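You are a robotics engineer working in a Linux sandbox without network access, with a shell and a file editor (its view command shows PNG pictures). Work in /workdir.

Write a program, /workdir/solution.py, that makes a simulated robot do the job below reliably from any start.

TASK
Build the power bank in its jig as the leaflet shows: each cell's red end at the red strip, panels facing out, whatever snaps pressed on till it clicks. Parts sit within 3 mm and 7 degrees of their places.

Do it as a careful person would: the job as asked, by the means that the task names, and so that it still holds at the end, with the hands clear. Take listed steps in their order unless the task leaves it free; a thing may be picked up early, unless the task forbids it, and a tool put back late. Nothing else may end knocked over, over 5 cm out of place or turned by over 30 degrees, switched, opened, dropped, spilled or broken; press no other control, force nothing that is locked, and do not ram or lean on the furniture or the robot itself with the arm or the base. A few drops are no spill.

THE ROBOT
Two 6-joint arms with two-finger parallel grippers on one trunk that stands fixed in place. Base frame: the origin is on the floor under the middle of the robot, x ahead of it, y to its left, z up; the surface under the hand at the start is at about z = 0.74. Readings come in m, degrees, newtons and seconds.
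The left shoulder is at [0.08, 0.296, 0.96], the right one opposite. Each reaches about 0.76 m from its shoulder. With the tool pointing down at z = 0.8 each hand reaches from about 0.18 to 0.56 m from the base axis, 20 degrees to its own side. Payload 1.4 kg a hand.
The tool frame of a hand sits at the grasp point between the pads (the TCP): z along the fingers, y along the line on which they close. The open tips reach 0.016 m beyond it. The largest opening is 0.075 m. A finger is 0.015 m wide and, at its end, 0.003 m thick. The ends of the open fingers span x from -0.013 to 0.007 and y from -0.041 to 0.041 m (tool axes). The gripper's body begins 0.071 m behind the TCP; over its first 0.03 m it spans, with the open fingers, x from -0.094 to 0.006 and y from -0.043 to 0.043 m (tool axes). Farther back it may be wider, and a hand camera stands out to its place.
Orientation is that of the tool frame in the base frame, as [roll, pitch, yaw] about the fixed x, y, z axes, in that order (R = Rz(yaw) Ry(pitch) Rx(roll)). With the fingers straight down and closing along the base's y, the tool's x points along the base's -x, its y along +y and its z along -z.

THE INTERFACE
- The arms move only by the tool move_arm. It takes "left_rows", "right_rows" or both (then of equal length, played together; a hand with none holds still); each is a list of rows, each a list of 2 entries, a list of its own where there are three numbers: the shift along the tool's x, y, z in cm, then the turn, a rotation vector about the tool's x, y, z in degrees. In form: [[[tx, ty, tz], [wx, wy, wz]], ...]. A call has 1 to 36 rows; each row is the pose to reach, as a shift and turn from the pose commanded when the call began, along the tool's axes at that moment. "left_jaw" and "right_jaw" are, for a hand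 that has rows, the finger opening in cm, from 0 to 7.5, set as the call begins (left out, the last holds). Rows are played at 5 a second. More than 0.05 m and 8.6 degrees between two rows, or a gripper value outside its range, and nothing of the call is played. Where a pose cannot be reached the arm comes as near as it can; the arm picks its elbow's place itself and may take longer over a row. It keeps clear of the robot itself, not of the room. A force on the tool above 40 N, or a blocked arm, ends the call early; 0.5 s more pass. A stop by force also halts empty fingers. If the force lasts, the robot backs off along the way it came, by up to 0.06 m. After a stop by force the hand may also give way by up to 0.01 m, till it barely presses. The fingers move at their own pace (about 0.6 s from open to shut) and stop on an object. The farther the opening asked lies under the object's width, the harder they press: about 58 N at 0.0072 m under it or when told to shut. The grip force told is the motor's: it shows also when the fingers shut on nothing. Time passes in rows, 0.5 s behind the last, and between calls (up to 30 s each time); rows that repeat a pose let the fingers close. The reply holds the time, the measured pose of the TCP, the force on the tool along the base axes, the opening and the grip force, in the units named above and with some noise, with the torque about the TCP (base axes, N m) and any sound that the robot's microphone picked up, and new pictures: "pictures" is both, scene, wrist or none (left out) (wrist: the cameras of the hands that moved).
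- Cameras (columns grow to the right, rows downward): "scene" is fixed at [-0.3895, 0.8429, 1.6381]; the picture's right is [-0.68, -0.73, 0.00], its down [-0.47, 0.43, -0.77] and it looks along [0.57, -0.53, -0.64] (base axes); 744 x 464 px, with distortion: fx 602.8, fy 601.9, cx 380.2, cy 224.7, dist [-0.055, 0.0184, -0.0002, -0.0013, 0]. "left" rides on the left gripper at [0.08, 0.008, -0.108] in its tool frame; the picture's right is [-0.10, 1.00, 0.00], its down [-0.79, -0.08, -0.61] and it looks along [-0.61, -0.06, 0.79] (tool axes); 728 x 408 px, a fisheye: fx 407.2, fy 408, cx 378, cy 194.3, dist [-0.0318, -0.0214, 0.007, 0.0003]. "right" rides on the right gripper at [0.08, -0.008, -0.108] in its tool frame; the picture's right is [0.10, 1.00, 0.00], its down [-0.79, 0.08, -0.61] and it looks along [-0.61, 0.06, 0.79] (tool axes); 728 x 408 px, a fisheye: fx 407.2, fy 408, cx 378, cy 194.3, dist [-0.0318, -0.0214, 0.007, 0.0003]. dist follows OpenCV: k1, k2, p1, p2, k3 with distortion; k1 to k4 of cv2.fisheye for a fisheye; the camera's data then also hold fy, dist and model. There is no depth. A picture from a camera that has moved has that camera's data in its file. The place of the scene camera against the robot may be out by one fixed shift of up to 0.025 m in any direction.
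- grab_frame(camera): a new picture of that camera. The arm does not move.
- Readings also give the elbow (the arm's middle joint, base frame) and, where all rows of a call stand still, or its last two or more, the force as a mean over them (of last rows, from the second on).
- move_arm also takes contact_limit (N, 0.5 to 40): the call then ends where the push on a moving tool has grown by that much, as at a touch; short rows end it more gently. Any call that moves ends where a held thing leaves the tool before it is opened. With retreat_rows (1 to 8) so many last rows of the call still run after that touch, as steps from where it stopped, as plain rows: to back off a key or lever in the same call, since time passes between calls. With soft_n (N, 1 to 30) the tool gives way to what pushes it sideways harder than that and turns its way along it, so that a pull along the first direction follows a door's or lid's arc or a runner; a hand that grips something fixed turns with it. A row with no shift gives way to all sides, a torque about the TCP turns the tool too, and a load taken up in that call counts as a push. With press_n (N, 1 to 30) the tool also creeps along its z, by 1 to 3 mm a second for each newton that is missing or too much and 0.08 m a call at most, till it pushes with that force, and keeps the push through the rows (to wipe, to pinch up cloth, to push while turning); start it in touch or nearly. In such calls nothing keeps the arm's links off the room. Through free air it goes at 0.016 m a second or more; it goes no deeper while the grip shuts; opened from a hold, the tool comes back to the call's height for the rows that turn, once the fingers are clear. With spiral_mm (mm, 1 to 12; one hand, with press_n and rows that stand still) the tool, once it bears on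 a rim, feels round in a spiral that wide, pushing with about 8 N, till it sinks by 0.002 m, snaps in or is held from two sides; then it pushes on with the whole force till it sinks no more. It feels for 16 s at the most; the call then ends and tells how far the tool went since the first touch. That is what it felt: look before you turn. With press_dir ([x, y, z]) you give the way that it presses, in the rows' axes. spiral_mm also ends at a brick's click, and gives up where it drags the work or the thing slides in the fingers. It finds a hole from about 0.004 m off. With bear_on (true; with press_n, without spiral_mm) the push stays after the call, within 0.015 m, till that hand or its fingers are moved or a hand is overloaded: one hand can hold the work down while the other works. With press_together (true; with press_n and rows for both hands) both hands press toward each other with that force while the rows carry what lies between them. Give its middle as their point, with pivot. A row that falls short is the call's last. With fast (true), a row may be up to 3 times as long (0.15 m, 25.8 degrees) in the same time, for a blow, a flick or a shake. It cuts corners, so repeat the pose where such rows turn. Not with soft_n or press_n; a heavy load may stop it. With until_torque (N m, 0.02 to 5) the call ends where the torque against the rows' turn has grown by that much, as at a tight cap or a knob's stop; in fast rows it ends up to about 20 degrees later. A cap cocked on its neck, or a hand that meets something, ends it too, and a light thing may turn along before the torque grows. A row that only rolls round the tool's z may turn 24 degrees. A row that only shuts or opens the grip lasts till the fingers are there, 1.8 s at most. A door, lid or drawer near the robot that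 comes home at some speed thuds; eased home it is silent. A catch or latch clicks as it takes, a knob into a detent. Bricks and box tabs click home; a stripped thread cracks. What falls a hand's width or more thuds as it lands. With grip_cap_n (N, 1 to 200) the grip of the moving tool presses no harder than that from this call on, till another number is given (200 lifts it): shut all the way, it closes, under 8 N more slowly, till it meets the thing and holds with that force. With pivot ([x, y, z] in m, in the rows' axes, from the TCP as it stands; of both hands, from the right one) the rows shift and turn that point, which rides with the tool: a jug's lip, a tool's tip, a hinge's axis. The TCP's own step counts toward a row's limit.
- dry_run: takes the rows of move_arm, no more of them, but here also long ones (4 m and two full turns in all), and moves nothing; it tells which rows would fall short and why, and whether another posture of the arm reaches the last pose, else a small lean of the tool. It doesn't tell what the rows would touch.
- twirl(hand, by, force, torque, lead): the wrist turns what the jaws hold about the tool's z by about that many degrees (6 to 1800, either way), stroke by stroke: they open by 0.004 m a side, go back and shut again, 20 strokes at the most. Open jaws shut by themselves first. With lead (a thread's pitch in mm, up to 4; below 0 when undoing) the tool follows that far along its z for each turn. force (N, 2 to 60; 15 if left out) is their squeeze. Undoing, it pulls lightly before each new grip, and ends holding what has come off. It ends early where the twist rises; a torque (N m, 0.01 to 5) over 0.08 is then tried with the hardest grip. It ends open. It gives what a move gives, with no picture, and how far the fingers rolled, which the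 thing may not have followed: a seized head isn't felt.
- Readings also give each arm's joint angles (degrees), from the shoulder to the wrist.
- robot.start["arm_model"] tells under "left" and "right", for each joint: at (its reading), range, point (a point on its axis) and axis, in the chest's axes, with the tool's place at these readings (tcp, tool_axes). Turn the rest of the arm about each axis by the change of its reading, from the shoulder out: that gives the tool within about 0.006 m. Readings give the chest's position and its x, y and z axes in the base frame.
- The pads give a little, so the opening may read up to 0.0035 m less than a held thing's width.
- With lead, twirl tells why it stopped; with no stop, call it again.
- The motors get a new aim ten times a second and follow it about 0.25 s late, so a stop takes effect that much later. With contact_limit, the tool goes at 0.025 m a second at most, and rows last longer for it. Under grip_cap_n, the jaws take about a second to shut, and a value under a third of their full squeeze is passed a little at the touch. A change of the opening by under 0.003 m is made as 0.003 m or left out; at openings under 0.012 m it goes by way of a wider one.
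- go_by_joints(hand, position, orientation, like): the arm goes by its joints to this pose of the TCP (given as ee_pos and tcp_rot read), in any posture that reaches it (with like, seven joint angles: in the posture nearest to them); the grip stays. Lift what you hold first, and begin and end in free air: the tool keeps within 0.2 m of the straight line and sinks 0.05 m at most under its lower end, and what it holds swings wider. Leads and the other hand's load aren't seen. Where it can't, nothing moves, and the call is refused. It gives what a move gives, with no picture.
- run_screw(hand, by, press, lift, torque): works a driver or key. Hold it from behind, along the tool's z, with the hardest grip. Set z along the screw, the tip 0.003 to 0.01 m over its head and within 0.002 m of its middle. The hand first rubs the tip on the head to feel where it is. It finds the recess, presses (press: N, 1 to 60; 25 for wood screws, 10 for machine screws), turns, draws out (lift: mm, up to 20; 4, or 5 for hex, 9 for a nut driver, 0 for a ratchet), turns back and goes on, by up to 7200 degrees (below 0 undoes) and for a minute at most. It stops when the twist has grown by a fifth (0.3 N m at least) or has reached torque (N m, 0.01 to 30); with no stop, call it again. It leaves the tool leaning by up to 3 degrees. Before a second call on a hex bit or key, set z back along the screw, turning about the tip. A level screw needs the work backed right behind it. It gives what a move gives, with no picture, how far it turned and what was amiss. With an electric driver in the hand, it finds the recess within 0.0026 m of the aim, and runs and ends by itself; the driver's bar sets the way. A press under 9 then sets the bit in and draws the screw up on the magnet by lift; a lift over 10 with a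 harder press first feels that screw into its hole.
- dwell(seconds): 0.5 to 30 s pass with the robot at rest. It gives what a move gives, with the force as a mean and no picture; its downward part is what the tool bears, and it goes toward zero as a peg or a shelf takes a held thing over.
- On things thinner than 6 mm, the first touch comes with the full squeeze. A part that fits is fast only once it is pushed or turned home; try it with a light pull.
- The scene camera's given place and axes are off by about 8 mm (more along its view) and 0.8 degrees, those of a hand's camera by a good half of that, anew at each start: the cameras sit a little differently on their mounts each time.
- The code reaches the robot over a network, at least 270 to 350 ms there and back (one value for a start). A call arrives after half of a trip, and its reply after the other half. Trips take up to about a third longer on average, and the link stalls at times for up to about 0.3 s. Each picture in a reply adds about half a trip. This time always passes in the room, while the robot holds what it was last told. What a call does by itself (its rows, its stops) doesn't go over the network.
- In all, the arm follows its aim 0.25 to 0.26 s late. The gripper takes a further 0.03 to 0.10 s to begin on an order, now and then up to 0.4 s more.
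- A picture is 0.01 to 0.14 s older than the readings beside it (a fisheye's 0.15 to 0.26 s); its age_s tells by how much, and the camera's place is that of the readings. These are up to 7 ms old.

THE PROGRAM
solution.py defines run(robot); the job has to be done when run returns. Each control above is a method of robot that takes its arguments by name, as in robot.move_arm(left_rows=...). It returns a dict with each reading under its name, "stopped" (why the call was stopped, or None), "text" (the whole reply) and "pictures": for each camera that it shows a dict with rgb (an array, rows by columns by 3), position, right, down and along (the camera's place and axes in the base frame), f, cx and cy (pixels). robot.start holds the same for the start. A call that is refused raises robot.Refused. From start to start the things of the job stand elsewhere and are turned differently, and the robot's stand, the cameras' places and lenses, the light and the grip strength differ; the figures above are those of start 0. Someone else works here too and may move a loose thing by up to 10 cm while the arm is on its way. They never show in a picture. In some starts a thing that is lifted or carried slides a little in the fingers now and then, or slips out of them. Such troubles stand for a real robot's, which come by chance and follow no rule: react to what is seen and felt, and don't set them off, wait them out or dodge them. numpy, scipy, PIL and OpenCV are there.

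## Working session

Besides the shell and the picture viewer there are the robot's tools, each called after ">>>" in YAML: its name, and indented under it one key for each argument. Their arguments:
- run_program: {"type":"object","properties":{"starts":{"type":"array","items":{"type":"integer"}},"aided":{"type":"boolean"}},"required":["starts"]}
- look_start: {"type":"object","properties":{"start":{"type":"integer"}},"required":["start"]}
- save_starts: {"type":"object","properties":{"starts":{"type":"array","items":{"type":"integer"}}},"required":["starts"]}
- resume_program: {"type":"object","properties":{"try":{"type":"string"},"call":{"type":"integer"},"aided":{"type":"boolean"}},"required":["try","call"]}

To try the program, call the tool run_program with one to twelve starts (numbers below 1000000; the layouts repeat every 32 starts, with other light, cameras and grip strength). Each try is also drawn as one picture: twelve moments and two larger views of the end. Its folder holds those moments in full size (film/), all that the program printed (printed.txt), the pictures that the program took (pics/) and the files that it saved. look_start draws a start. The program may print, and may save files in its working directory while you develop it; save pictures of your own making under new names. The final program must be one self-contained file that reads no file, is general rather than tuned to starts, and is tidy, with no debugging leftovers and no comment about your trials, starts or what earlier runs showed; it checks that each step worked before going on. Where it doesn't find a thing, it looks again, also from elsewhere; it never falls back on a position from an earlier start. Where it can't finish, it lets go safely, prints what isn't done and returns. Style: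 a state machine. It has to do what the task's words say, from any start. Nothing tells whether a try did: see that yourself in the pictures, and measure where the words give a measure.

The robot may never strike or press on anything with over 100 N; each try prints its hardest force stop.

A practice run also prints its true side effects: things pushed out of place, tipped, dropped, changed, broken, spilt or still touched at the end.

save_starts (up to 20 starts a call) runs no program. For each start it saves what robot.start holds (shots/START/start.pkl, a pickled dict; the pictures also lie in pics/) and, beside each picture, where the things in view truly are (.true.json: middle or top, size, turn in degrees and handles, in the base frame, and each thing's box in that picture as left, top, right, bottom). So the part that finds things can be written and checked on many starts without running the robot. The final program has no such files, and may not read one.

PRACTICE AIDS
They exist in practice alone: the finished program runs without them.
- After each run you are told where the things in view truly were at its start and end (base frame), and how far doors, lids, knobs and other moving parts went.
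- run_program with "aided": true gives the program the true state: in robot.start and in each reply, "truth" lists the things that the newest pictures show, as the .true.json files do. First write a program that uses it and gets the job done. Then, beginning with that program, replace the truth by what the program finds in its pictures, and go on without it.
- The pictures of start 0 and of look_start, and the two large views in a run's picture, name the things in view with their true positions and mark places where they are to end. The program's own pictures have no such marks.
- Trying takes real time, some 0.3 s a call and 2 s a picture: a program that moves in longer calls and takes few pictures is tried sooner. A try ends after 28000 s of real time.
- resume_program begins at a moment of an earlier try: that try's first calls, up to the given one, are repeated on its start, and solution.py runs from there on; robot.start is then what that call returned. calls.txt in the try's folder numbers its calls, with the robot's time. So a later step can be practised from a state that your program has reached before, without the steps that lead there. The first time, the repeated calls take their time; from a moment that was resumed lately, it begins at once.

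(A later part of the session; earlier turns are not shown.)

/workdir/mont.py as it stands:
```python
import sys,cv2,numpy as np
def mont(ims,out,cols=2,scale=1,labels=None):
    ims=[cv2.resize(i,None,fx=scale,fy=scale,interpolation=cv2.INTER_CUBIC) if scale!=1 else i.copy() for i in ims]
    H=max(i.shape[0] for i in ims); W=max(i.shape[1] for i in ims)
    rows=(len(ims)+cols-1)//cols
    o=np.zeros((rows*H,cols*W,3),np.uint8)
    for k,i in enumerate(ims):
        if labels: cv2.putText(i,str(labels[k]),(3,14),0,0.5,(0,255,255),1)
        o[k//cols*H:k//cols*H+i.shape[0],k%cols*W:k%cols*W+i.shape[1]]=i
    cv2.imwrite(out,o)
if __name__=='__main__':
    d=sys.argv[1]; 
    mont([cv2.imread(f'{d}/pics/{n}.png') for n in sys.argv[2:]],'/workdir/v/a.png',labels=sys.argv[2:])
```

View /workdir/v/a.png

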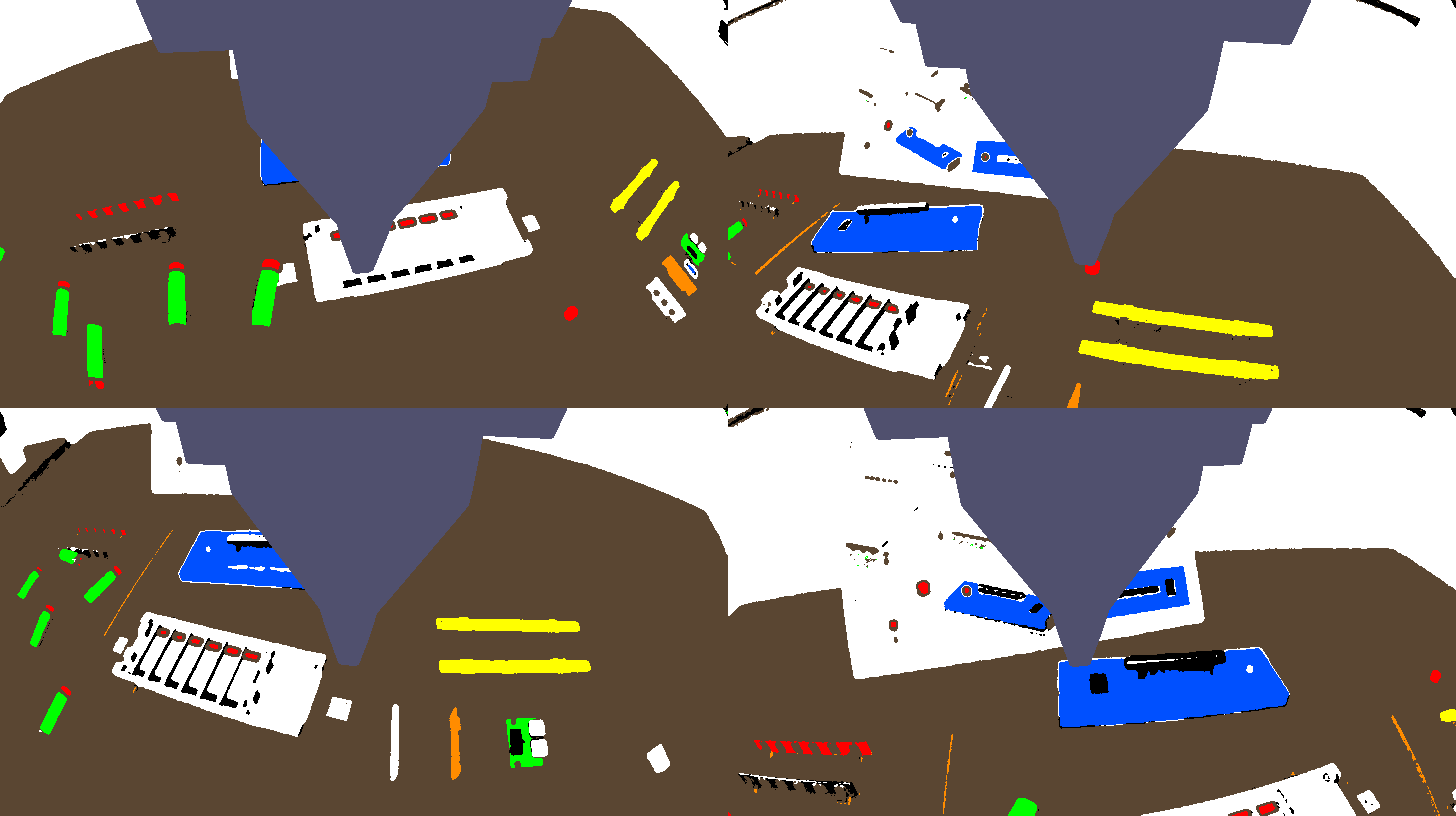

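```bash
cd /workdir; wc -l src/* dev.py; cat src/a_geom.py src/b_vision.py
```

```text
   92 src/a_geom.py
  292 src/b_vision.py
   71 src/c_hand.py
  107 src/d_models.py
   59 src/e_kinematics.py
  109 src/f_arm.py
  107 src/g_parts.py
  125 src/h_find.py
   97 dev.py
 1059 total
import cv2
import numpy as np
from scipy.spatial.transform import Rotation

MM = 0.001
DEG = np.pi / 180
TABLE_Z = 0.74
X, Y, Z = np.eye(3)


# ---------------------------------------------------------------- rigid motions

def rot(vector):
    return cv2.Rodrigues(np.asarray(vector, float))[0]


def rotvec(R):
    return Rotation.from_matrix(R).as_rotvec()


def pose(R=None, p=(0, 0, 0)):
    T = np.eye(4)
    if R is not None:
        T[:3, :3] = R
    T[:3, 3] = p
    return T


def shift(x=0.0, y=0.0, z=0.0):
    return pose(None, (x, y, z))


def turn(axis, angle):
    return pose(rot(np.asarray(axis) * angle))


def inv(T):
    return pose(T[:3, :3].T, -T[:3, :3].T @ T[:3, 3])


def apply(T, points):
    return np.asarray(points) @ T[:3, :3].T + T[:3, 3]


def to_twist(T):
    return np.r_[T[:3, 3], rotvec(T[:3, :3])]


def from_twist(v):
    return pose(rot(v[3:]), v[:3])


def skew(v):
    return np.array([[0, -v[2], v[1]], [v[2], 0, -v[0]], [-v[1], v[0], 0.0]])


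def adjoint(T):
    """Carries a small motion given in the frame T over into the frame that T is given in."""
    A = np.zeros((6, 6))
    A[:3, :3] = A[3:, 3:] = T[:3, :3]
    A[:3, 3:] = skew(T[:3, 3]) @ T[:3, :3]
    return A


def spread(mm, degrees):
    """Covariance of a pose from the deviations of its shifts and of its turns."""
    return np.diag(np.r_[np.ones(3) * mm * MM, np.ones(3) * degrees * DEG] ** 2)


def carried(cov, T):
    A = adjoint(T)
    return A @ cov @ A.T


def unit(v):
    return v / np.maximum(np.linalg.norm(v, axis=-1, keepdims=True), 1e-12)


def norm(v):
    return float(np.linalg.norm(v))


def angle_between(a, b):
    return float(np.arccos(np.clip(unit(a) @ unit(b), -1, 1)))


def heading(T):
    return float(np.arctan2(T[1, 0], T[0, 0]))


def wrap(angle):
    return (angle + np.pi) % (2 * np.pi) - np.pi


# ---------------------------------------------------------------- pictures and model fitting

OPPONENT = np.array([[0.33, 0.45, 0.22], [0.9, -0.9, 0.0], [0.35, 0.35, -0.7]], np.float32)
BACKDROP = np.array([175, 115, 70.0])


class Picture:
    """One fisheye picture of a hand's camera."""

    def __init__(self, data):
        self.rgb = np.ascontiguousarray(data["rgb"])
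        self.focal = np.array([data["f"], data["fy"]])
        self.centre = np.array([data["cx"], data["cy"]])
        self.dist = data["dist"]
        self.height, self.width = self.rgb.shape[:2]
        self.tones = self.rgb.astype(np.float32) @ OPPONENT.T
        self.hidden = np.zeros((self.height, self.width), np.uint8)

    def bend(self, angle):
        a2, k = angle * angle, self.dist
        return 1 + a2 * (k[0] + a2 * (k[1] + a2 * (k[2] + a2 * k[3])))

    def project(self, points):
        side = np.maximum(np.hypot(points[..., 0], points[..., 1]), 1e-12)
        angle = np.arctan2(side, points[..., 2])
        scale = angle * self.bend(np.minimum(angle, 1.3)) / side
        return points[..., :2] * scale[..., None] * self.focal + self.centre

    def rays(self, pixels):
        xy = (pixels - self.centre) / self.focal
        radius = np.maximum(np.hypot(xy[..., 0], xy[..., 1]), 1e-12)
        angle = radius
        for _ in range(6):
            angle = radius / self.bend(np.minimum(angle, 1.3))
        return np.concatenate([xy * (np.sin(angle) / radius)[..., None], np.cos(angle)[..., None]], -1)

    def shows(self, pixels, border=4):
        u, v = np.round(pixels[..., 0]).astype(int), np.round(pixels[..., 1]).astype(int)
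        inside = (u >= border) & (u < self.width - border) & (v >= border) & (v < self.height - border)
        return inside & (self.hidden[v.clip(0, self.height - 1), u.clip(0, self.width - 1)] == 0)

    def sample(self, image, pixels):
        pixels = pixels.astype(np.float32)
        return cv2.remap(image, pixels[..., 0], pixels[..., 1], cv2.INTER_LINEAR, borderMode=cv2.BORDER_REPLICATE)


class Shape:
    """A rigid thing made of coloured boxes (x0, x1, y0, y1, z0, z1, colour) and
    cylinders (axis, centre, radius, half length, colour), in millimetres."""

    def __init__(self, boxes=(), cylinders=(), step=2.0):
        limits = np.array([b[:6] for b in boxes], float).reshape(-1, 3, 2) * MM
        self.low, self.high = limits.min(2), limits.max(2)
        self.colours = np.array([b[6] for b in boxes], float).reshape(-1, 3)
        self.cylinders = [(a, np.array(c) * MM, r * MM, h * MM, np.array(col, float)) for a, c, r, h, col in cylinders]
        self.step = step * MM
        points, tangents = [], []
        for low, high in zip(self.low, self.high):
            for a in range(3):
                along = self.stations(low[a], high[a])
                b, c = (a + 1) % 3, (a + 2) % 3
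                for vb in {low[b], high[b]} if high[b] - low[b] > 0.1 * MM else {high[b]}:
                    for vc in {low[c], high[c]} if high[c] - low[c] > 0.1 * MM else {high[c]}:
                        p = np.zeros((len(along), 3))
                        p[:, a], p[:, b], p[:, c] = along, vb, vc
                        points.append(p)
                        tangents.append(np.tile(np.eye(3)[a], (len(along), 1)))
        for a, centre, radius, half, _ in self.cylinders:
            u, v, w = np.roll(np.eye(3), -a - 1, 0)
            phi = np.linspace(0, 2 * np.pi, max(12, int(2 * np.pi * radius / self.step)), endpoint=False)[:, None]
            for end in (-half, half) if half > 0.1 * MM else (half,):
                points.append(centre + end * w + radius * (np.cos(phi) * u + np.sin(phi) * v))
                tangents.append(np.cos(phi) * v - np.sin(phi) * u)
        self.points, self.tangents = np.vstack(points), np.vstack(tangents)
        self.bounds = np.array([self.points.min(0), self.points.max(0)])

    def stations(self, start, end):
        if end - start < 1.8 * MM:
            return np.zeros(0)
        count = max(1, int(round((end - start) / self.step)))
        return start + (np.arange(count) + 0.5) * (end - start) / count

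    def edges(self, eye):
        """Points and tangents of all edges, with the outlines of the cylinders as seen from the eye."""
        points, tangents = [self.points], [self.tangents]
        for a, centre, radius, half, _ in self.cylinders:
            w = np.eye(3)[a]
            out = (eye - centre) * (1 - w)
            along = self.stations(-half, half)[:, None]
            if norm(out) > radius:
                c = radius / norm(out)
                for side in (-1, 1):
                    rim = c * unit(out) + side * np.sqrt(1 - c * c) * np.cross(w, unit(out))
                    points.append(centre + radius * rim + along * w)
                    tangents.append(np.tile(w, (len(along), 1)))
        return np.vstack(points), np.vstack(tangents)

    def distance(self, points):
        """A lower bound on each point's distance from the shape; negative inside it."""
        gap = np.full(points.shape[:-1], np.inf)
        for low, high in zip(self.low, self.high):
            gap = np.minimum(gap, np.maximum(low - points, points - high).max(-1))
        for a, centre, radius, half, _ in self.cylinders:
            offset = points - centre
            gap = np.minimum(gap, np.maximum(np.linalg.norm(np.delete(offset, a, -1), axis=-1) - radius,
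                                             np.abs(offset[..., a]) - half))
        return gap

    def cast(self, eye, rays):
        """Distance, colour and surface normal where each ray first meets the shape."""
        count = len(rays)
        depth, colour, normal = np.full(count, np.inf), np.zeros((count, 3)), np.zeros((count, 3))
        slope = 1 / np.where(np.abs(rays) < 1e-9, 1e-9, rays)
        t0, t1 = (self.bounds[0] - MM - eye) * slope, (self.bounds[1] + MM - eye) * slope
        near = np.flatnonzero(np.minimum(t0, t1).max(1) <= np.maximum(t0, t1).min(1))
        if len(self.low) and len(near):
            s = slope[near].astype(np.float32)
            lo, hi = (self.low - eye).astype(np.float32), (self.high - eye).astype(np.float32)
            enter, leave = np.float32(0), np.float32(np.inf)
            for a in range(3):
                t0, t1 = s[:, a, None] * lo[:, a], s[:, a, None] * hi[:, a]
                enter, leave = np.maximum(enter, np.minimum(t0, t1)), np.minimum(leave, np.maximum(t0, t1))
            enter[(enter > leave) | (enter <= 0)] = np.inf
            box = enter.argmin(1)
            depth[near], colour[near] = enter[np.arange(len(near)), box], self.colours[box]
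            face = np.minimum(s * lo[box], s * hi[box]).argmax(1)
            normal[near, face] = -np.sign(rays[near, face])
        for a, centre, radius, half, paint in self.cylinders if len(near) else ():
            w = np.eye(3)[a]
            o, d = (eye - centre) * (1 - w), rays[near] * (1 - w)
            qa, qb = np.maximum((d * d).sum(1), 1e-12), d @ o
            disc = qb * qb - qa * (o @ o - radius * radius)
            root = np.sqrt(np.maximum(disc, 0))
            side_in, side_out = (-qb - root) / qa, (-qb + root) / qa
            t0, t1 = (centre[a] - half - eye[a]) * slope[near, a], (centre[a] + half - eye[a]) * slope[near, a]
            t = np.maximum(side_in, np.minimum(t0, t1))
            hit = (disc > 0) & (t <= np.minimum(side_out, np.maximum(t0, t1))) & (t > 0) & (t < depth[near])
            facing = np.where((t > side_in)[:, None], -np.sign(slope[near, a, None]) * w, (o + t[:, None] * d) / radius)
            depth[near[hit]], colour[near[hit]], normal[near[hit]] = t[hit], paint, facing[hit]
        return depth, colour, normal


def render(bodies, rays, up):
    """Distance, expected colour and body number along rays; bodies are (shape, pose in the camera)."""
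    depth, colour, owner = np.full(len(rays), np.inf), np.tile(BACKDROP, (len(rays), 1)), np.full(len(rays), -1)
    for number, (shape, T) in enumerate(bodies):
        t, paint, normal = shape.cast(inv(T)[:3, 3], rays @ T[:3, :3])
        hit = t < depth
        light = 0.6 + 0.4 * np.maximum(normal[hit] @ (up @ T[:3, :3]), -0.3)
        depth[hit], colour[hit], owner[hit] = t[hit], paint[hit] * light[:, None], number
    return depth, colour, owner


class Edges:
    """Model edges in a picture: where they should be, and how they move with the model's pose."""

    def __init__(self, picture, T, points, tangents):
        seen = apply(T, points)
        self.points, self.seen, self.pixels = points, seen, picture.project(seen)
        step = 1e-5
        grad = np.stack([picture.project(seen + step * T[:3, a]) - self.pixels for a in range(3)], -1) / step
        self.along = unit(np.einsum("nij,nj->ni", grad, tangents))
        self.across = self.along[:, ::-1] * [-1, 1]
        gain = np.einsum("ni,nij->nj", self.across, grad)
        self.jacobian = np.hstack([gain, np.cross(points, gain)])
        self.contrast = np.zeros((len(points), 3))

    def keep(self, chosen):
        for name, value in vars(self).items():
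            setattr(self, name, value[chosen])
        return self

    def search(self, picture, reach):
        """Offsets (pixels) and merits of the three best colour steps across each edge."""
        offsets = np.arange(-reach - 2, reach + 2.1, 0.5)
        line = self.pixels[:, None] + offsets[:, None] * self.across[:, None]
        profile = sum(picture.sample(picture.tones, line + s * self.along[:, None]) for s in (-1.4, 0, 1.4)) / 3
        slope = (profile[:, 3:-1] - profile[:, 1:-3]) / 2 + (profile[:, 4:] - profile[:, :-4]) / 4
        response = np.einsum("nkc,nc->nk", slope, unit(self.contrast))
        before, here, after = response[:, :-2], response[:, 1:-1], response[:, 2:]
        agreement = here / np.maximum(np.linalg.norm(slope[:, 1:-1], axis=2), 1e-6)
        faint = 2.0 + 0.07 * np.linalg.norm(self.contrast, axis=1)[:, None]
        merit = here * here / (here * here + faint * faint) * agreement * agreement
        merit *= (here > before) & (here >= after) & (here > 1.5) & picture.shows(line[:, 3:-3], 2)
        best = np.argsort(-merit, 1)[:, :3]
        fine = 0.25 * (after - before) / np.maximum(2 * here - before - after, 1e-6)
        return np.take_along_axis(offsets[3:-3] + fine.clip(-0.5, 0.5), best, 1), np.take_along_axis(merit, best, 1)


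def visible_edges(picture, shape, T, up, others=(), limit=900):
    """The edges of a shape at the pose T (in the camera) that the picture should show."""
    points, tangents = shape.edges(inv(T)[:3, 3])
    seen = apply(T, points)
    chosen = picture.shows(picture.project(seen)) & (np.abs((unit(seen) * (tangents @ T[:3, :3].T)).sum(1)) < 0.95)
    points, tangents, seen = points[chosen], tangents[chosen], seen[chosen]
    bodies = [(shape, T)] + list(others)
    clear = render(bodies, unit(seen), up)[0] > np.linalg.norm(seen, axis=1) - 0.4 * MM
    edges = Edges(picture, T, points[clear], tangents[clear])
    sides = [render(bodies, picture.rays(edges.pixels + s * edges.across), up) for s in (-1.6, -0.3, 0.3, 1.6)]
    edges.contrast = (sides[2][1] - sides[1][1]) @ OPPONENT.T
    wide = (sides[3][1] - sides[0][1]) @ OPPONENT.T
    strength = np.linalg.norm(edges.contrast, axis=1)
    lone = np.linalg.norm(wide - edges.contrast, axis=1) < 0.6 * strength
    own = (sides[1][2] == 0) | (sides[2][2] == 0)
    good = np.flatnonzero((strength > 14) & lone & own)
    return edges.keep(good[np.linspace(0, len(good) - 1, min(limit, len(good))).astype(int)])


def align(jacobian, offsets, merits, information, pull, start, widths):
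    """The small motion that best lays the edges on the steps found, held by a Gaussian prior."""
    motion = start
    for width in widths:
        miss = offsets - (jacobian @ motion)[:, None]
        likeness = merits * np.exp(-0.5 * (miss / width) ** 2)
        share = likeness / (likeness.sum(1, keepdims=True) + 0.08)
        noise = max(1.0, 1.5 * width) ** 2
        hessian = information + (jacobian.T * (share.sum(1) / noise)) @ jacobian
        motion = np.linalg.solve(hessian, information @ pull + jacobian.T @ (share * offsets).sum(1) / noise)
    miss = offsets - (jacobian @ motion)[:, None]
    match = (merits * np.exp(-0.5 * (miss / 0.9) ** 2)).max(1)
    return motion, hessian, match


class Fit:
    """A fitted pose in the camera, its covariance in its own frame, and how well the picture bears it out."""

    def __init__(self, T, cov, score=0.0, count=0, cost=0.0):
        self.T, self.cov, self.score, self.count, self.cost = T, cov, score, count, cost

    @property
    def merit(self):
        return self.score * self.count / (self.count + 12) - 0.004 * self.cost


def fit_edges(picture, edges_at, prior, cov, rivals=3):
    """Finds the pose near the prior at which the edges given by edges_at(pose) match the picture."""
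    information = np.linalg.inv(cov)
    edges = edges_at(prior)
    if len(edges.points) < 8:
        return Fit(prior, cov)
    blur = np.sqrt(np.einsum("ni,ij,nj->n", edges.jacobian, cov, edges.jacobian))
    reach = int(np.clip(3 * np.percentile(blur, 80) + 3, 5, 45))
    offsets, merits = edges.search(picture, reach)
    few = np.linspace(0, len(offsets) - 1, min(len(offsets), 200)).astype(int)
    width = max(1.5, reach / 10)
    grid = np.arange(-reach - 1, reach + 2)
    table = (merits[few, :, None] * np.exp(-0.5 * ((offsets[few, :, None] - grid) / width) ** 2)).max(1)
    draws = np.random.default_rng(0).normal(size=(3000, 6)) * np.linspace(0, 1.5, 3000)[:, None] ** 0.3
    motions = draws @ np.linalg.cholesky(cov).T
    moved = motions @ edges.jacobian[few].T
    votes = table[np.arange(len(few)), np.round(moved + reach + 1).astype(int).clip(0, len(grid) - 1)].mean(1)
    votes -= 0.002 * (draws * draws).sum(1)
    trials = []
    for _ in range(8):
        top = votes.argmax()
        motion, _, match = align(edges.jacobian[few], offsets[few], merits[few], information, np.zeros(6),
                                 motions[top], (1.5 * width, width, width, 1.3, 1.0))
        trials.append((match.mean() - 0.002 * motion @ information @ motion, motion))
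        votes[np.abs(moved - moved[top]).mean(1) < 1.2 * width] = -np.inf
    fits, tried = [], []
    trials.sort(key=lambda trial: -trial[0])
    for vote, motion in trials:
        fresh = all(np.abs(edges.jacobian @ (motion - other)).mean() > 1.2 for other in tried)
        if fresh and len(tried) < rivals and vote > trials[0][0] - 0.12:
            tried.append(motion)
            fits.append(refine_edges(picture, edges_at, prior, cov, prior @ from_twist(motion)))
    return max(fits, key=lambda f: f.merit)


def refine_edges(picture, edges_at, prior, cov, T):
    information = np.linalg.inv(cov)
    fit = Fit(prior, cov)
    for reach, widths in ((6, (2.5, 1.8, 1.3, 1.0)), (4, (1.3, 1.0, 0.8, 0.8)), (4, (1.0, 0.8, 0.8))):
        edges = edges_at(T)
        if len(edges.points) < 8:
            return Fit(prior, cov)
        offsets, merits = edges.search(picture, reach)
        motion, hessian, match = align(edges.jacobian, offsets, merits, information, to_twist(inv(T) @ prior),
                                       np.zeros(6), widths)
        T = T @ from_twist(motion)
        away = to_twist(inv(prior) @ T)
        weight = np.minimum(np.linalg.norm(edges.contrast, axis=1), 70)
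        fit = Fit(T, np.linalg.inv(hessian), match @ weight / weight.sum(), len(match), away @ information @ away)
        if reach == 4 and np.abs(edges.jacobian @ motion).mean() < 0.25:
            break
    return fit


def fit_shape(picture, shape, prior, cov, up, others=(), rivals=3):
    return fit_edges(picture, lambda T: visible_edges(picture, shape, T, up, others), prior, cov, rivals)
```

```bash
cd /workdir; cat src/c_hand.py src/d_models.py src/e_kinematics.py
```

```text
# ---------------------------------------------------------------- the hand as its camera sees it

SIDE = {"left": 1, "right": -1}
TIP = 16 * MM
# Outlines of a finger in the tool's axes (mm); y counts outward from the pad.
FINGER_OUTER = np.array([(6.6, 3.1, 13.8), (6.6, 4.45, 5.8), (6.4, 6.45, -4.4), (7.0, 7.6, -13.3), (6.6, 12.85, -24.2),
                         (6.7, 16.8, -34.2), (6.6, 21.0, -43.8), (6.3, 24.3, -51.5)]) * MM
FINGER_BACK = np.array([(-5.2, 0, 15.0), (-16.9, 0, 2.0), (-26.0, 0.1, -11.3), (-38.8, 0.1, -32.0)]) * MM
FINGER_SOLE = np.array([(4.0, 0, 15.7), (-3.0, 0, 15.7)]) * MM
FINGER_END = np.array([(6.1, 0.6, 15.7), (6.1, 1.8, 15.9)]) * MM
FINGER_SLIDE = np.array([(7.3, -32, -63.7), (7.3, -12, -63.7)]) * MM


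def nominal_mount(hand):
    s = SIDE[hand]
    u, _, v = np.linalg.svd([[-0.0975 * s, -0.787, -0.609], [0.9952, -0.0772 * s, -0.0596 * s], [0, -0.612, 0.791]])
    return pose(u @ v, (0.08, 0.008 * s, -0.108))


def on_finger(points, side, opening):
    return (np.asarray(points) + [0, opening / 2, 0]) * [1, side, 1]


def finger_edges(picture, T, hand, opening):
    lines = [(FINGER_SLIDE, SIDE[hand], -1)]
    for side in (-1, 1):
        lines += [(FINGER_OUTER, side, -1), (FINGER_END, side, -1)]
        if opening > 0.04:
            lines += [(FINGER_BACK, side, 1), (FINGER_SOLE, side, 1)]
    points, tangents, signs = [], [], []
    for line, side, sign in lines[opening < 0.04:]:
        corners = on_finger(line, side, opening)
        for a, b in zip(corners, corners[1:]):
            count = max(3, int(norm(b - a) / (1.5 * MM)))
            points += [a + (b - a) * (i + 0.5) / count for i in range(count)]
            tangents += [unit(b - a)] * count
            signs += [sign * side] * count
    edges = Edges(picture, T, np.array(points), np.array(tangents))
    edges.contrast = np.outer(signs, OPPONENT @ [110.0, 60.0, 25.0])
    return edges.keep(picture.shows(edges.pixels))


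def hide_fingers(picture, T, hand, opening):
    """Marks the pixels that the fingers and their slides cover; T is the tool's pose in the camera."""
    mask = np.zeros_like(picture.hidden)
    base = np.array([(7, 26.5, -54), (7, 26.5, -72), (-30, 26.5, -75), (-60, 0, -72), (7, 0, -72)]) * MM
    sole = np.array([(6.8, 0, 16), (6.8, 2.6, 16), (-5, 2.6, 16)]) * MM
    blocks = []
    for side in (-1, 1):
        rings = np.vstack([sole, FINGER_BACK[:2], FINGER_OUTER[:4], [(0.0066, 0, -0.0133)], FINGER_BACK[2:3]])
        shank = np.vstack([FINGER_OUTER[3:], [(0.0066, 0, -0.0133)], FINGER_BACK[2:], base])
        blocks += [on_finger(rings[:7], side, opening), on_finger(rings[4:], side, opening), on_finger(shank, side, opening)]
    slide = np.array([(7.5, y, z) for y in (-36, 26) for z in (-63, -90)]) * MM
    rail = np.array([(x, y, z) for x, z in ((-1, -71), (7, -100)) for y in (-45, 45)]) * MM
    for block in blocks + [on_finger(slide, SIDE[hand], opening), rail]:
        lines = block[:, None, None] + np.linspace(0, 1, 5)[:, None] * (block[None, :, None] - block[:, None, None])
        pixels = picture.project(apply(T, lines.reshape(-1, 3)))
        cv2.fillConvexPoly(mask, cv2.convexHull(np.round(pixels).astype(np.int32)), 1)
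    picture.hidden = cv2.dilate(mask, cv2.getStructuringElement(cv2.MORPH_ELLIPSE, (5, 5)))


def find_mount(hand, pictures):
    """The camera's true pose on the tool, from pictures of the fingers at given openings."""
    nominal = nominal_mount(hand)
    T, cov = inv(nominal), carried(spread([3.5, 3.5, 6], 0.35), nominal)
    for picture, opening in pictures:
        fit = fit_edges(picture, lambda at: finger_edges(picture, at, hand, opening), T, cov)
        T, cov = fit.T, fit.cov
    return inv(T), fit.score


# ---------------------------------------------------------------- what the things look like (mm)
# All frames are turned like the housing's: x toward its port end, y toward its red side, z up.

GREY, FLOOR, METAL = (150, 152, 152), (122, 124, 124), (135, 126, 120)
WOOD, DARK_WOOD, PEG = (190, 140, 80), (125, 85, 48), (100, 65, 35)
RED, BLACK, WHITE, ORANGE = (185, 32, 26), (46, 44, 42), (208, 198, 185), (220, 100, 15)
GREEN, DARK_GREEN, YELLOW, BLUE, BRASS = (55, 160, 85), (25, 115, 55), (205, 175, 20), (40, 80, 140), (205, 160, 95)
SCREEN, LAMP_RIM = (25, 30, 40), (140, 135, 130)
BOTH = (-1, 1)
BAY, PITCH = -18.0, 22.17
BAYS = [BAY + (i - 2.5) * PITCH for i in range(6)]


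def jig_shape():
    boxes = [(-119, 119, -53.9, 53.9, 0, 6, DARK_WOOD)]
    for s in BOTH:
        for e in BOTH:
            boxes += [(109.7 * e, 119.8 * e, 22.1 * s, 52.1 * s, 6, 13.2, DARK_WOOD),
                      (75.2 * e, 109.7 * e, 41.7 * s, 52.1 * s, 6, 13.2, DARK_WOOD)]
    return Shape(boxes)


def housing_shape():
    """Its origin lies on the table under its middle."""
    boxes, pins = [(-108, 108, -40, 40, 6, 9, FLOOR)], []
    boxes += [(BAY + i * PITCH - 1.3, BAY + i * PITCH + 1.3, -32.5, 32.5, 9, 17.6, GREY) for i in range(-3, 4)]
    for s in BOTH:
        boxes += [(BAY - 3 * PITCH, BAY + 3 * PITCH, 22 * s, 31 * s, 9, 9.05, RED if s > 0 else BLACK),
                  (-108, 108, 37.05 * s, 40.05 * s, 6, 19.9, GREY), (63.5, 95.5, 15 * s, 24 * s, 9, 12.95, GREY)]
        pins.append((2, (71, 19.3 * s, 15.1), 1.6, 2.15, GREY))
        for e in BOTH:
            post, stop = BAY + 74 * e, BAY + 72 * e
            pins.append((2, (post, 16 * s, 29.6), 1.8, 1.9, GREY))
            boxes += [(post - 4, post + 4, 10 * s, 22 * s, 9, 27.7, GREY),
                      (stop - 1.35, stop + 1.35, 30.2 * s, 37.05 * s, 9, 17.5, GREY),
                      (106 * e, 108 * e, 26 * s, 37.05 * s, 9, 19.7, GREY),
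                      (98.1 * e, 100.8 * e, 26 * s, 37.05 * s, 9, 19.7, GREY),
                      (100.8 * e, 106 * e, 30.6 * s, 37.05 * s, 9, 19.7, GREY)]
    return Shape(boxes, pins)


def cell_tray_shape():
    """Its origin lies on the table under the red strip's holder."""
    boxes = [(-139.3, 139.3, -161, 28.1, 0, 8, WOOD)]
    for s in BOTH:
        for e in BOTH:
            boxes += [(48.2 * e, 62 * e, y + 2.4 * s, y + 10.3 * s, 8, 14.1, DARK_WOOD) for y in (0, -46)]
            for x in np.arange(-120, 121, 48) + 8.2 * s:
                boxes.append((x - 1.8, x + 1.8, 16.3 * e - 120, 27.7 * e - 120, 8, 11.2, PEG))
    return Shape(boxes)


def part_tray_shape():
    """Its origin lies on the table under the circuit board's holder."""
    boxes = [(-134.6, 144.4, -41, 148.3, 0, 8, WOOD)]
    for s in BOTH:
        boxes += [(5 + 45.2 * s, 5 + 54.9 * s, 61.7, 136.4, 8, 15.7, DARK_WOOD), (-10, 10, 7 * s, 15 * s, 8, 15.7, DARK_WOOD)]
        boxes += [(x + 2.7 * s, x + 10.5 * s, 16.1 * e, 27.9 * e, 8, 14.1, DARK_WOOD) for x in (-115, -65) for e in BOTH]
    return Shape(boxes)


def strip_shape(colour):
    pads = [(x - BAY - 4.5, x - BAY + 4.5, -1.85, 1.85, -5.2, 6.4, BRASS) for x in BAYS]
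    return Shape([(-70, 70, -1.62, 1.62, -8.6, 8.6, colour)] + pads)


def cell_shape():
    return Shape(cylinders=[(1, (0, -4.95, 0), 8.9, 27.55, GREEN), (1, (0, 27.55, 0), 8.9, 4.95, RED),
                            (1, (0, -32.5, 0), 7, 0.05, (170, 130, 90)), (1, (0, 32.5, 0), 4.2, 0.05, (150, 110, 75))])


def board_shape():
    boxes = [(-17, 17, -24, 24, -5, -3.6, DARK_GREEN), (-14.8, -3.2, -12.9, 12.9, -3.6, -0.6, BLACK)]
    boxes += [(2.8, 17, 2.25 * s, 16.7 * s, -3.6, 4.9, METAL) for s in BOTH]
    return Shape(boxes, [(2, (-9, 19.5 * s, -3.6), 2.46, 0.05, (110, 85, 60)) for s in BOTH], step=1.5)


def display_shape():
    return Shape([(-7, 7, -13.5, 13.5, -6.9, 6.9, WHITE), (-5.65, 5.65, -12.1, 12.1, 6.9, 6.95, SCREEN)], step=1)


def lamp_panel_shape():
    lamps = [(0, (-out, y, 0), radius, 0.05, colour) for y in (-15.2, 0, 15.2)
             for out, radius, colour in ((1.8, 6.4, LAMP_RIM), (1.85, 3.1, YELLOW))]
    return Shape([(-1.8, 1.8, -30, 30, -12.1, 12.1, WHITE)], lamps, step=1.5)


def port_panel_shape():
    ports = [(1.8, 1.85, 3.4 * s, 15.6 * s, -6.3, -0.5, BLACK) for s in BOTH]
    return Shape([(-1.8, 1.8, -30, 30, -12.1, 12.1, ORANGE)] + ports, step=1.5)


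def bar_shape():
    return Shape([(-80, 80, -6, 6, -2.5, 2.5, YELLOW)], [(2, (74.1 * s, 0, 2.5), 2.47, 0.05, (85, 70, 25)) for s in BOTH])


def lid_shape():
    boxes = [(-108, 108, -39.8, 39.8, -22, -6, BLUE), (-47.2, 47.2, -6.7, 6.7, 10.4, 19.2, BLACK),
             (62, 80, -15.4, 15.4, -6, -5.95, BLACK)]
    boxes += [(37.3 * s, 47.5 * s, -5.5, 5.5, -6, 10.4, BLUE) for s in BOTH]
    return Shape(boxes, [(2, (-78.2, 0, -3.3), 2.5, 2.7, WHITE)])


def button_shape():
    return Shape(cylinders=[(2, (0, 0, 0), 7.5, 5.35, RED)], step=1)


# ---------------------------------------------------------------- the arms' geometry

SHOULDER, UPPER_ARM, FOREARM, ELBOW_OFFSET, WRIST, HAND, TCP_OFFSET = 0.02, 0.264, 0.245, 0.06, 0.074, 0.1663, 0.0443
JOINT_LOW = np.array([-140, -88, 24, -88, -88, -118]) * DEG
JOINT_HIGH = np.array([140, 118, 175, 88, 88, 118]) * DEG
STIFFNESS = np.array([80, 78, 78, 11, 10, 10.0])
LINKS = [(Z, SHOULDER * X), (Y, UPPER_ARM * Z), (Y, FOREARM * Z - ELBOW_OFFSET * X), (Y, WRIST * Z), (X, 0 * Z),
         (Z, TCP_OFFSET * X + HAND * Z)]
LINK_WEIGHTS = np.array([0, 14.7, 9.8, 4.4, 3.9, 6.9])
DOWN = np.diag([-1.0, 1, -1])


def pointing(yaw, pitch=0.0, roll=0.0):
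    """A tool's orientation (degrees): fingers down and camera toward the robot, then leant outward and turned."""
    return rot(Z * yaw * DEG) @ rot(-Y * pitch * DEG) @ rot(X * roll * DEG) @ DOWN


def chain(base, q):
    """The tool's pose, and each joint's place and axis."""
    R, p, places, axes = np.eye(3), base, [], []
    for (axis, link), angle in zip(LINKS, q):
        places.append(p)
        axes.append(R @ axis)
        R = R @ rot(axis * angle)
        p = p + R @ link
    return pose(R, p), np.array(places), np.array(axes)


def gravity_torques(base, q):
    T, places, axes = chain(base, q)
    centres = np.vstack([(places[:4] + places[1:5]) / 2, places[5] + 0.02 * T[:3, 2], places[5] + T[:3, :3] @ [0.02, 0, 0.06]])
    moments = np.cumsum((centres * LINK_WEIGHTS[:, None])[::-1], 0)[::-1] - places * np.cumsum(LINK_WEIGHTS[::-1])[::-1, None]
    return axes[:, 1] * moments[:, 0] - axes[:, 0] * moments[:, 1]


def solve_joints(base, T):
    """Joint angles for one pose or an array of them; beyond reach the elbow's angle falls below its range."""
    R = T[..., :3, :3]
    wrist = T[..., :3, 3] - R @ LINKS[5][1] - base
    swing = np.arctan2(wrist[..., 1], wrist[..., 0])
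    c, s = np.cos(swing)[..., None], np.sin(swing)[..., None]
    outward, sideways, upward = c * R[..., 0, :] + s * R[..., 1, :], c * R[..., 1, :] - s * R[..., 0, :], R[..., 2, :]
    lean = -np.arcsin(sideways[..., 2].clip(-1, 1))
    slope = np.arctan2(outward[..., 2], upward[..., 2]) % (2 * np.pi)
    spin = np.arctan2(sideways[..., 0], sideways[..., 1])
    out = np.hypot(wrist[..., 0], wrist[..., 1]) - SHOULDER - WRIST * np.sin(slope)
    rise = wrist[..., 2] - WRIST * np.cos(slope)
    forearm = np.hypot(FOREARM, ELBOW_OFFSET)
    bend = np.arccos(((out ** 2 + rise ** 2 - UPPER_ARM ** 2 - forearm ** 2) / (2 * UPPER_ARM * forearm)).clip(-1, 1))
    shoulder = np.arctan2(out, rise) - np.arctan2(forearm * np.sin(bend), UPPER_ARM + forearm * np.cos(bend))
    elbow = bend + np.arctan2(ELBOW_OFFSET, FOREARM)
    return np.stack([swing, shoulder, elbow, slope - shoulder - elbow, lean, spin], -1)


def leeway(q):
    """How far the joints are from their limits."""
    return np.minimum(q - JOINT_LOW, JOINT_HIGH - q).min(-1)
```

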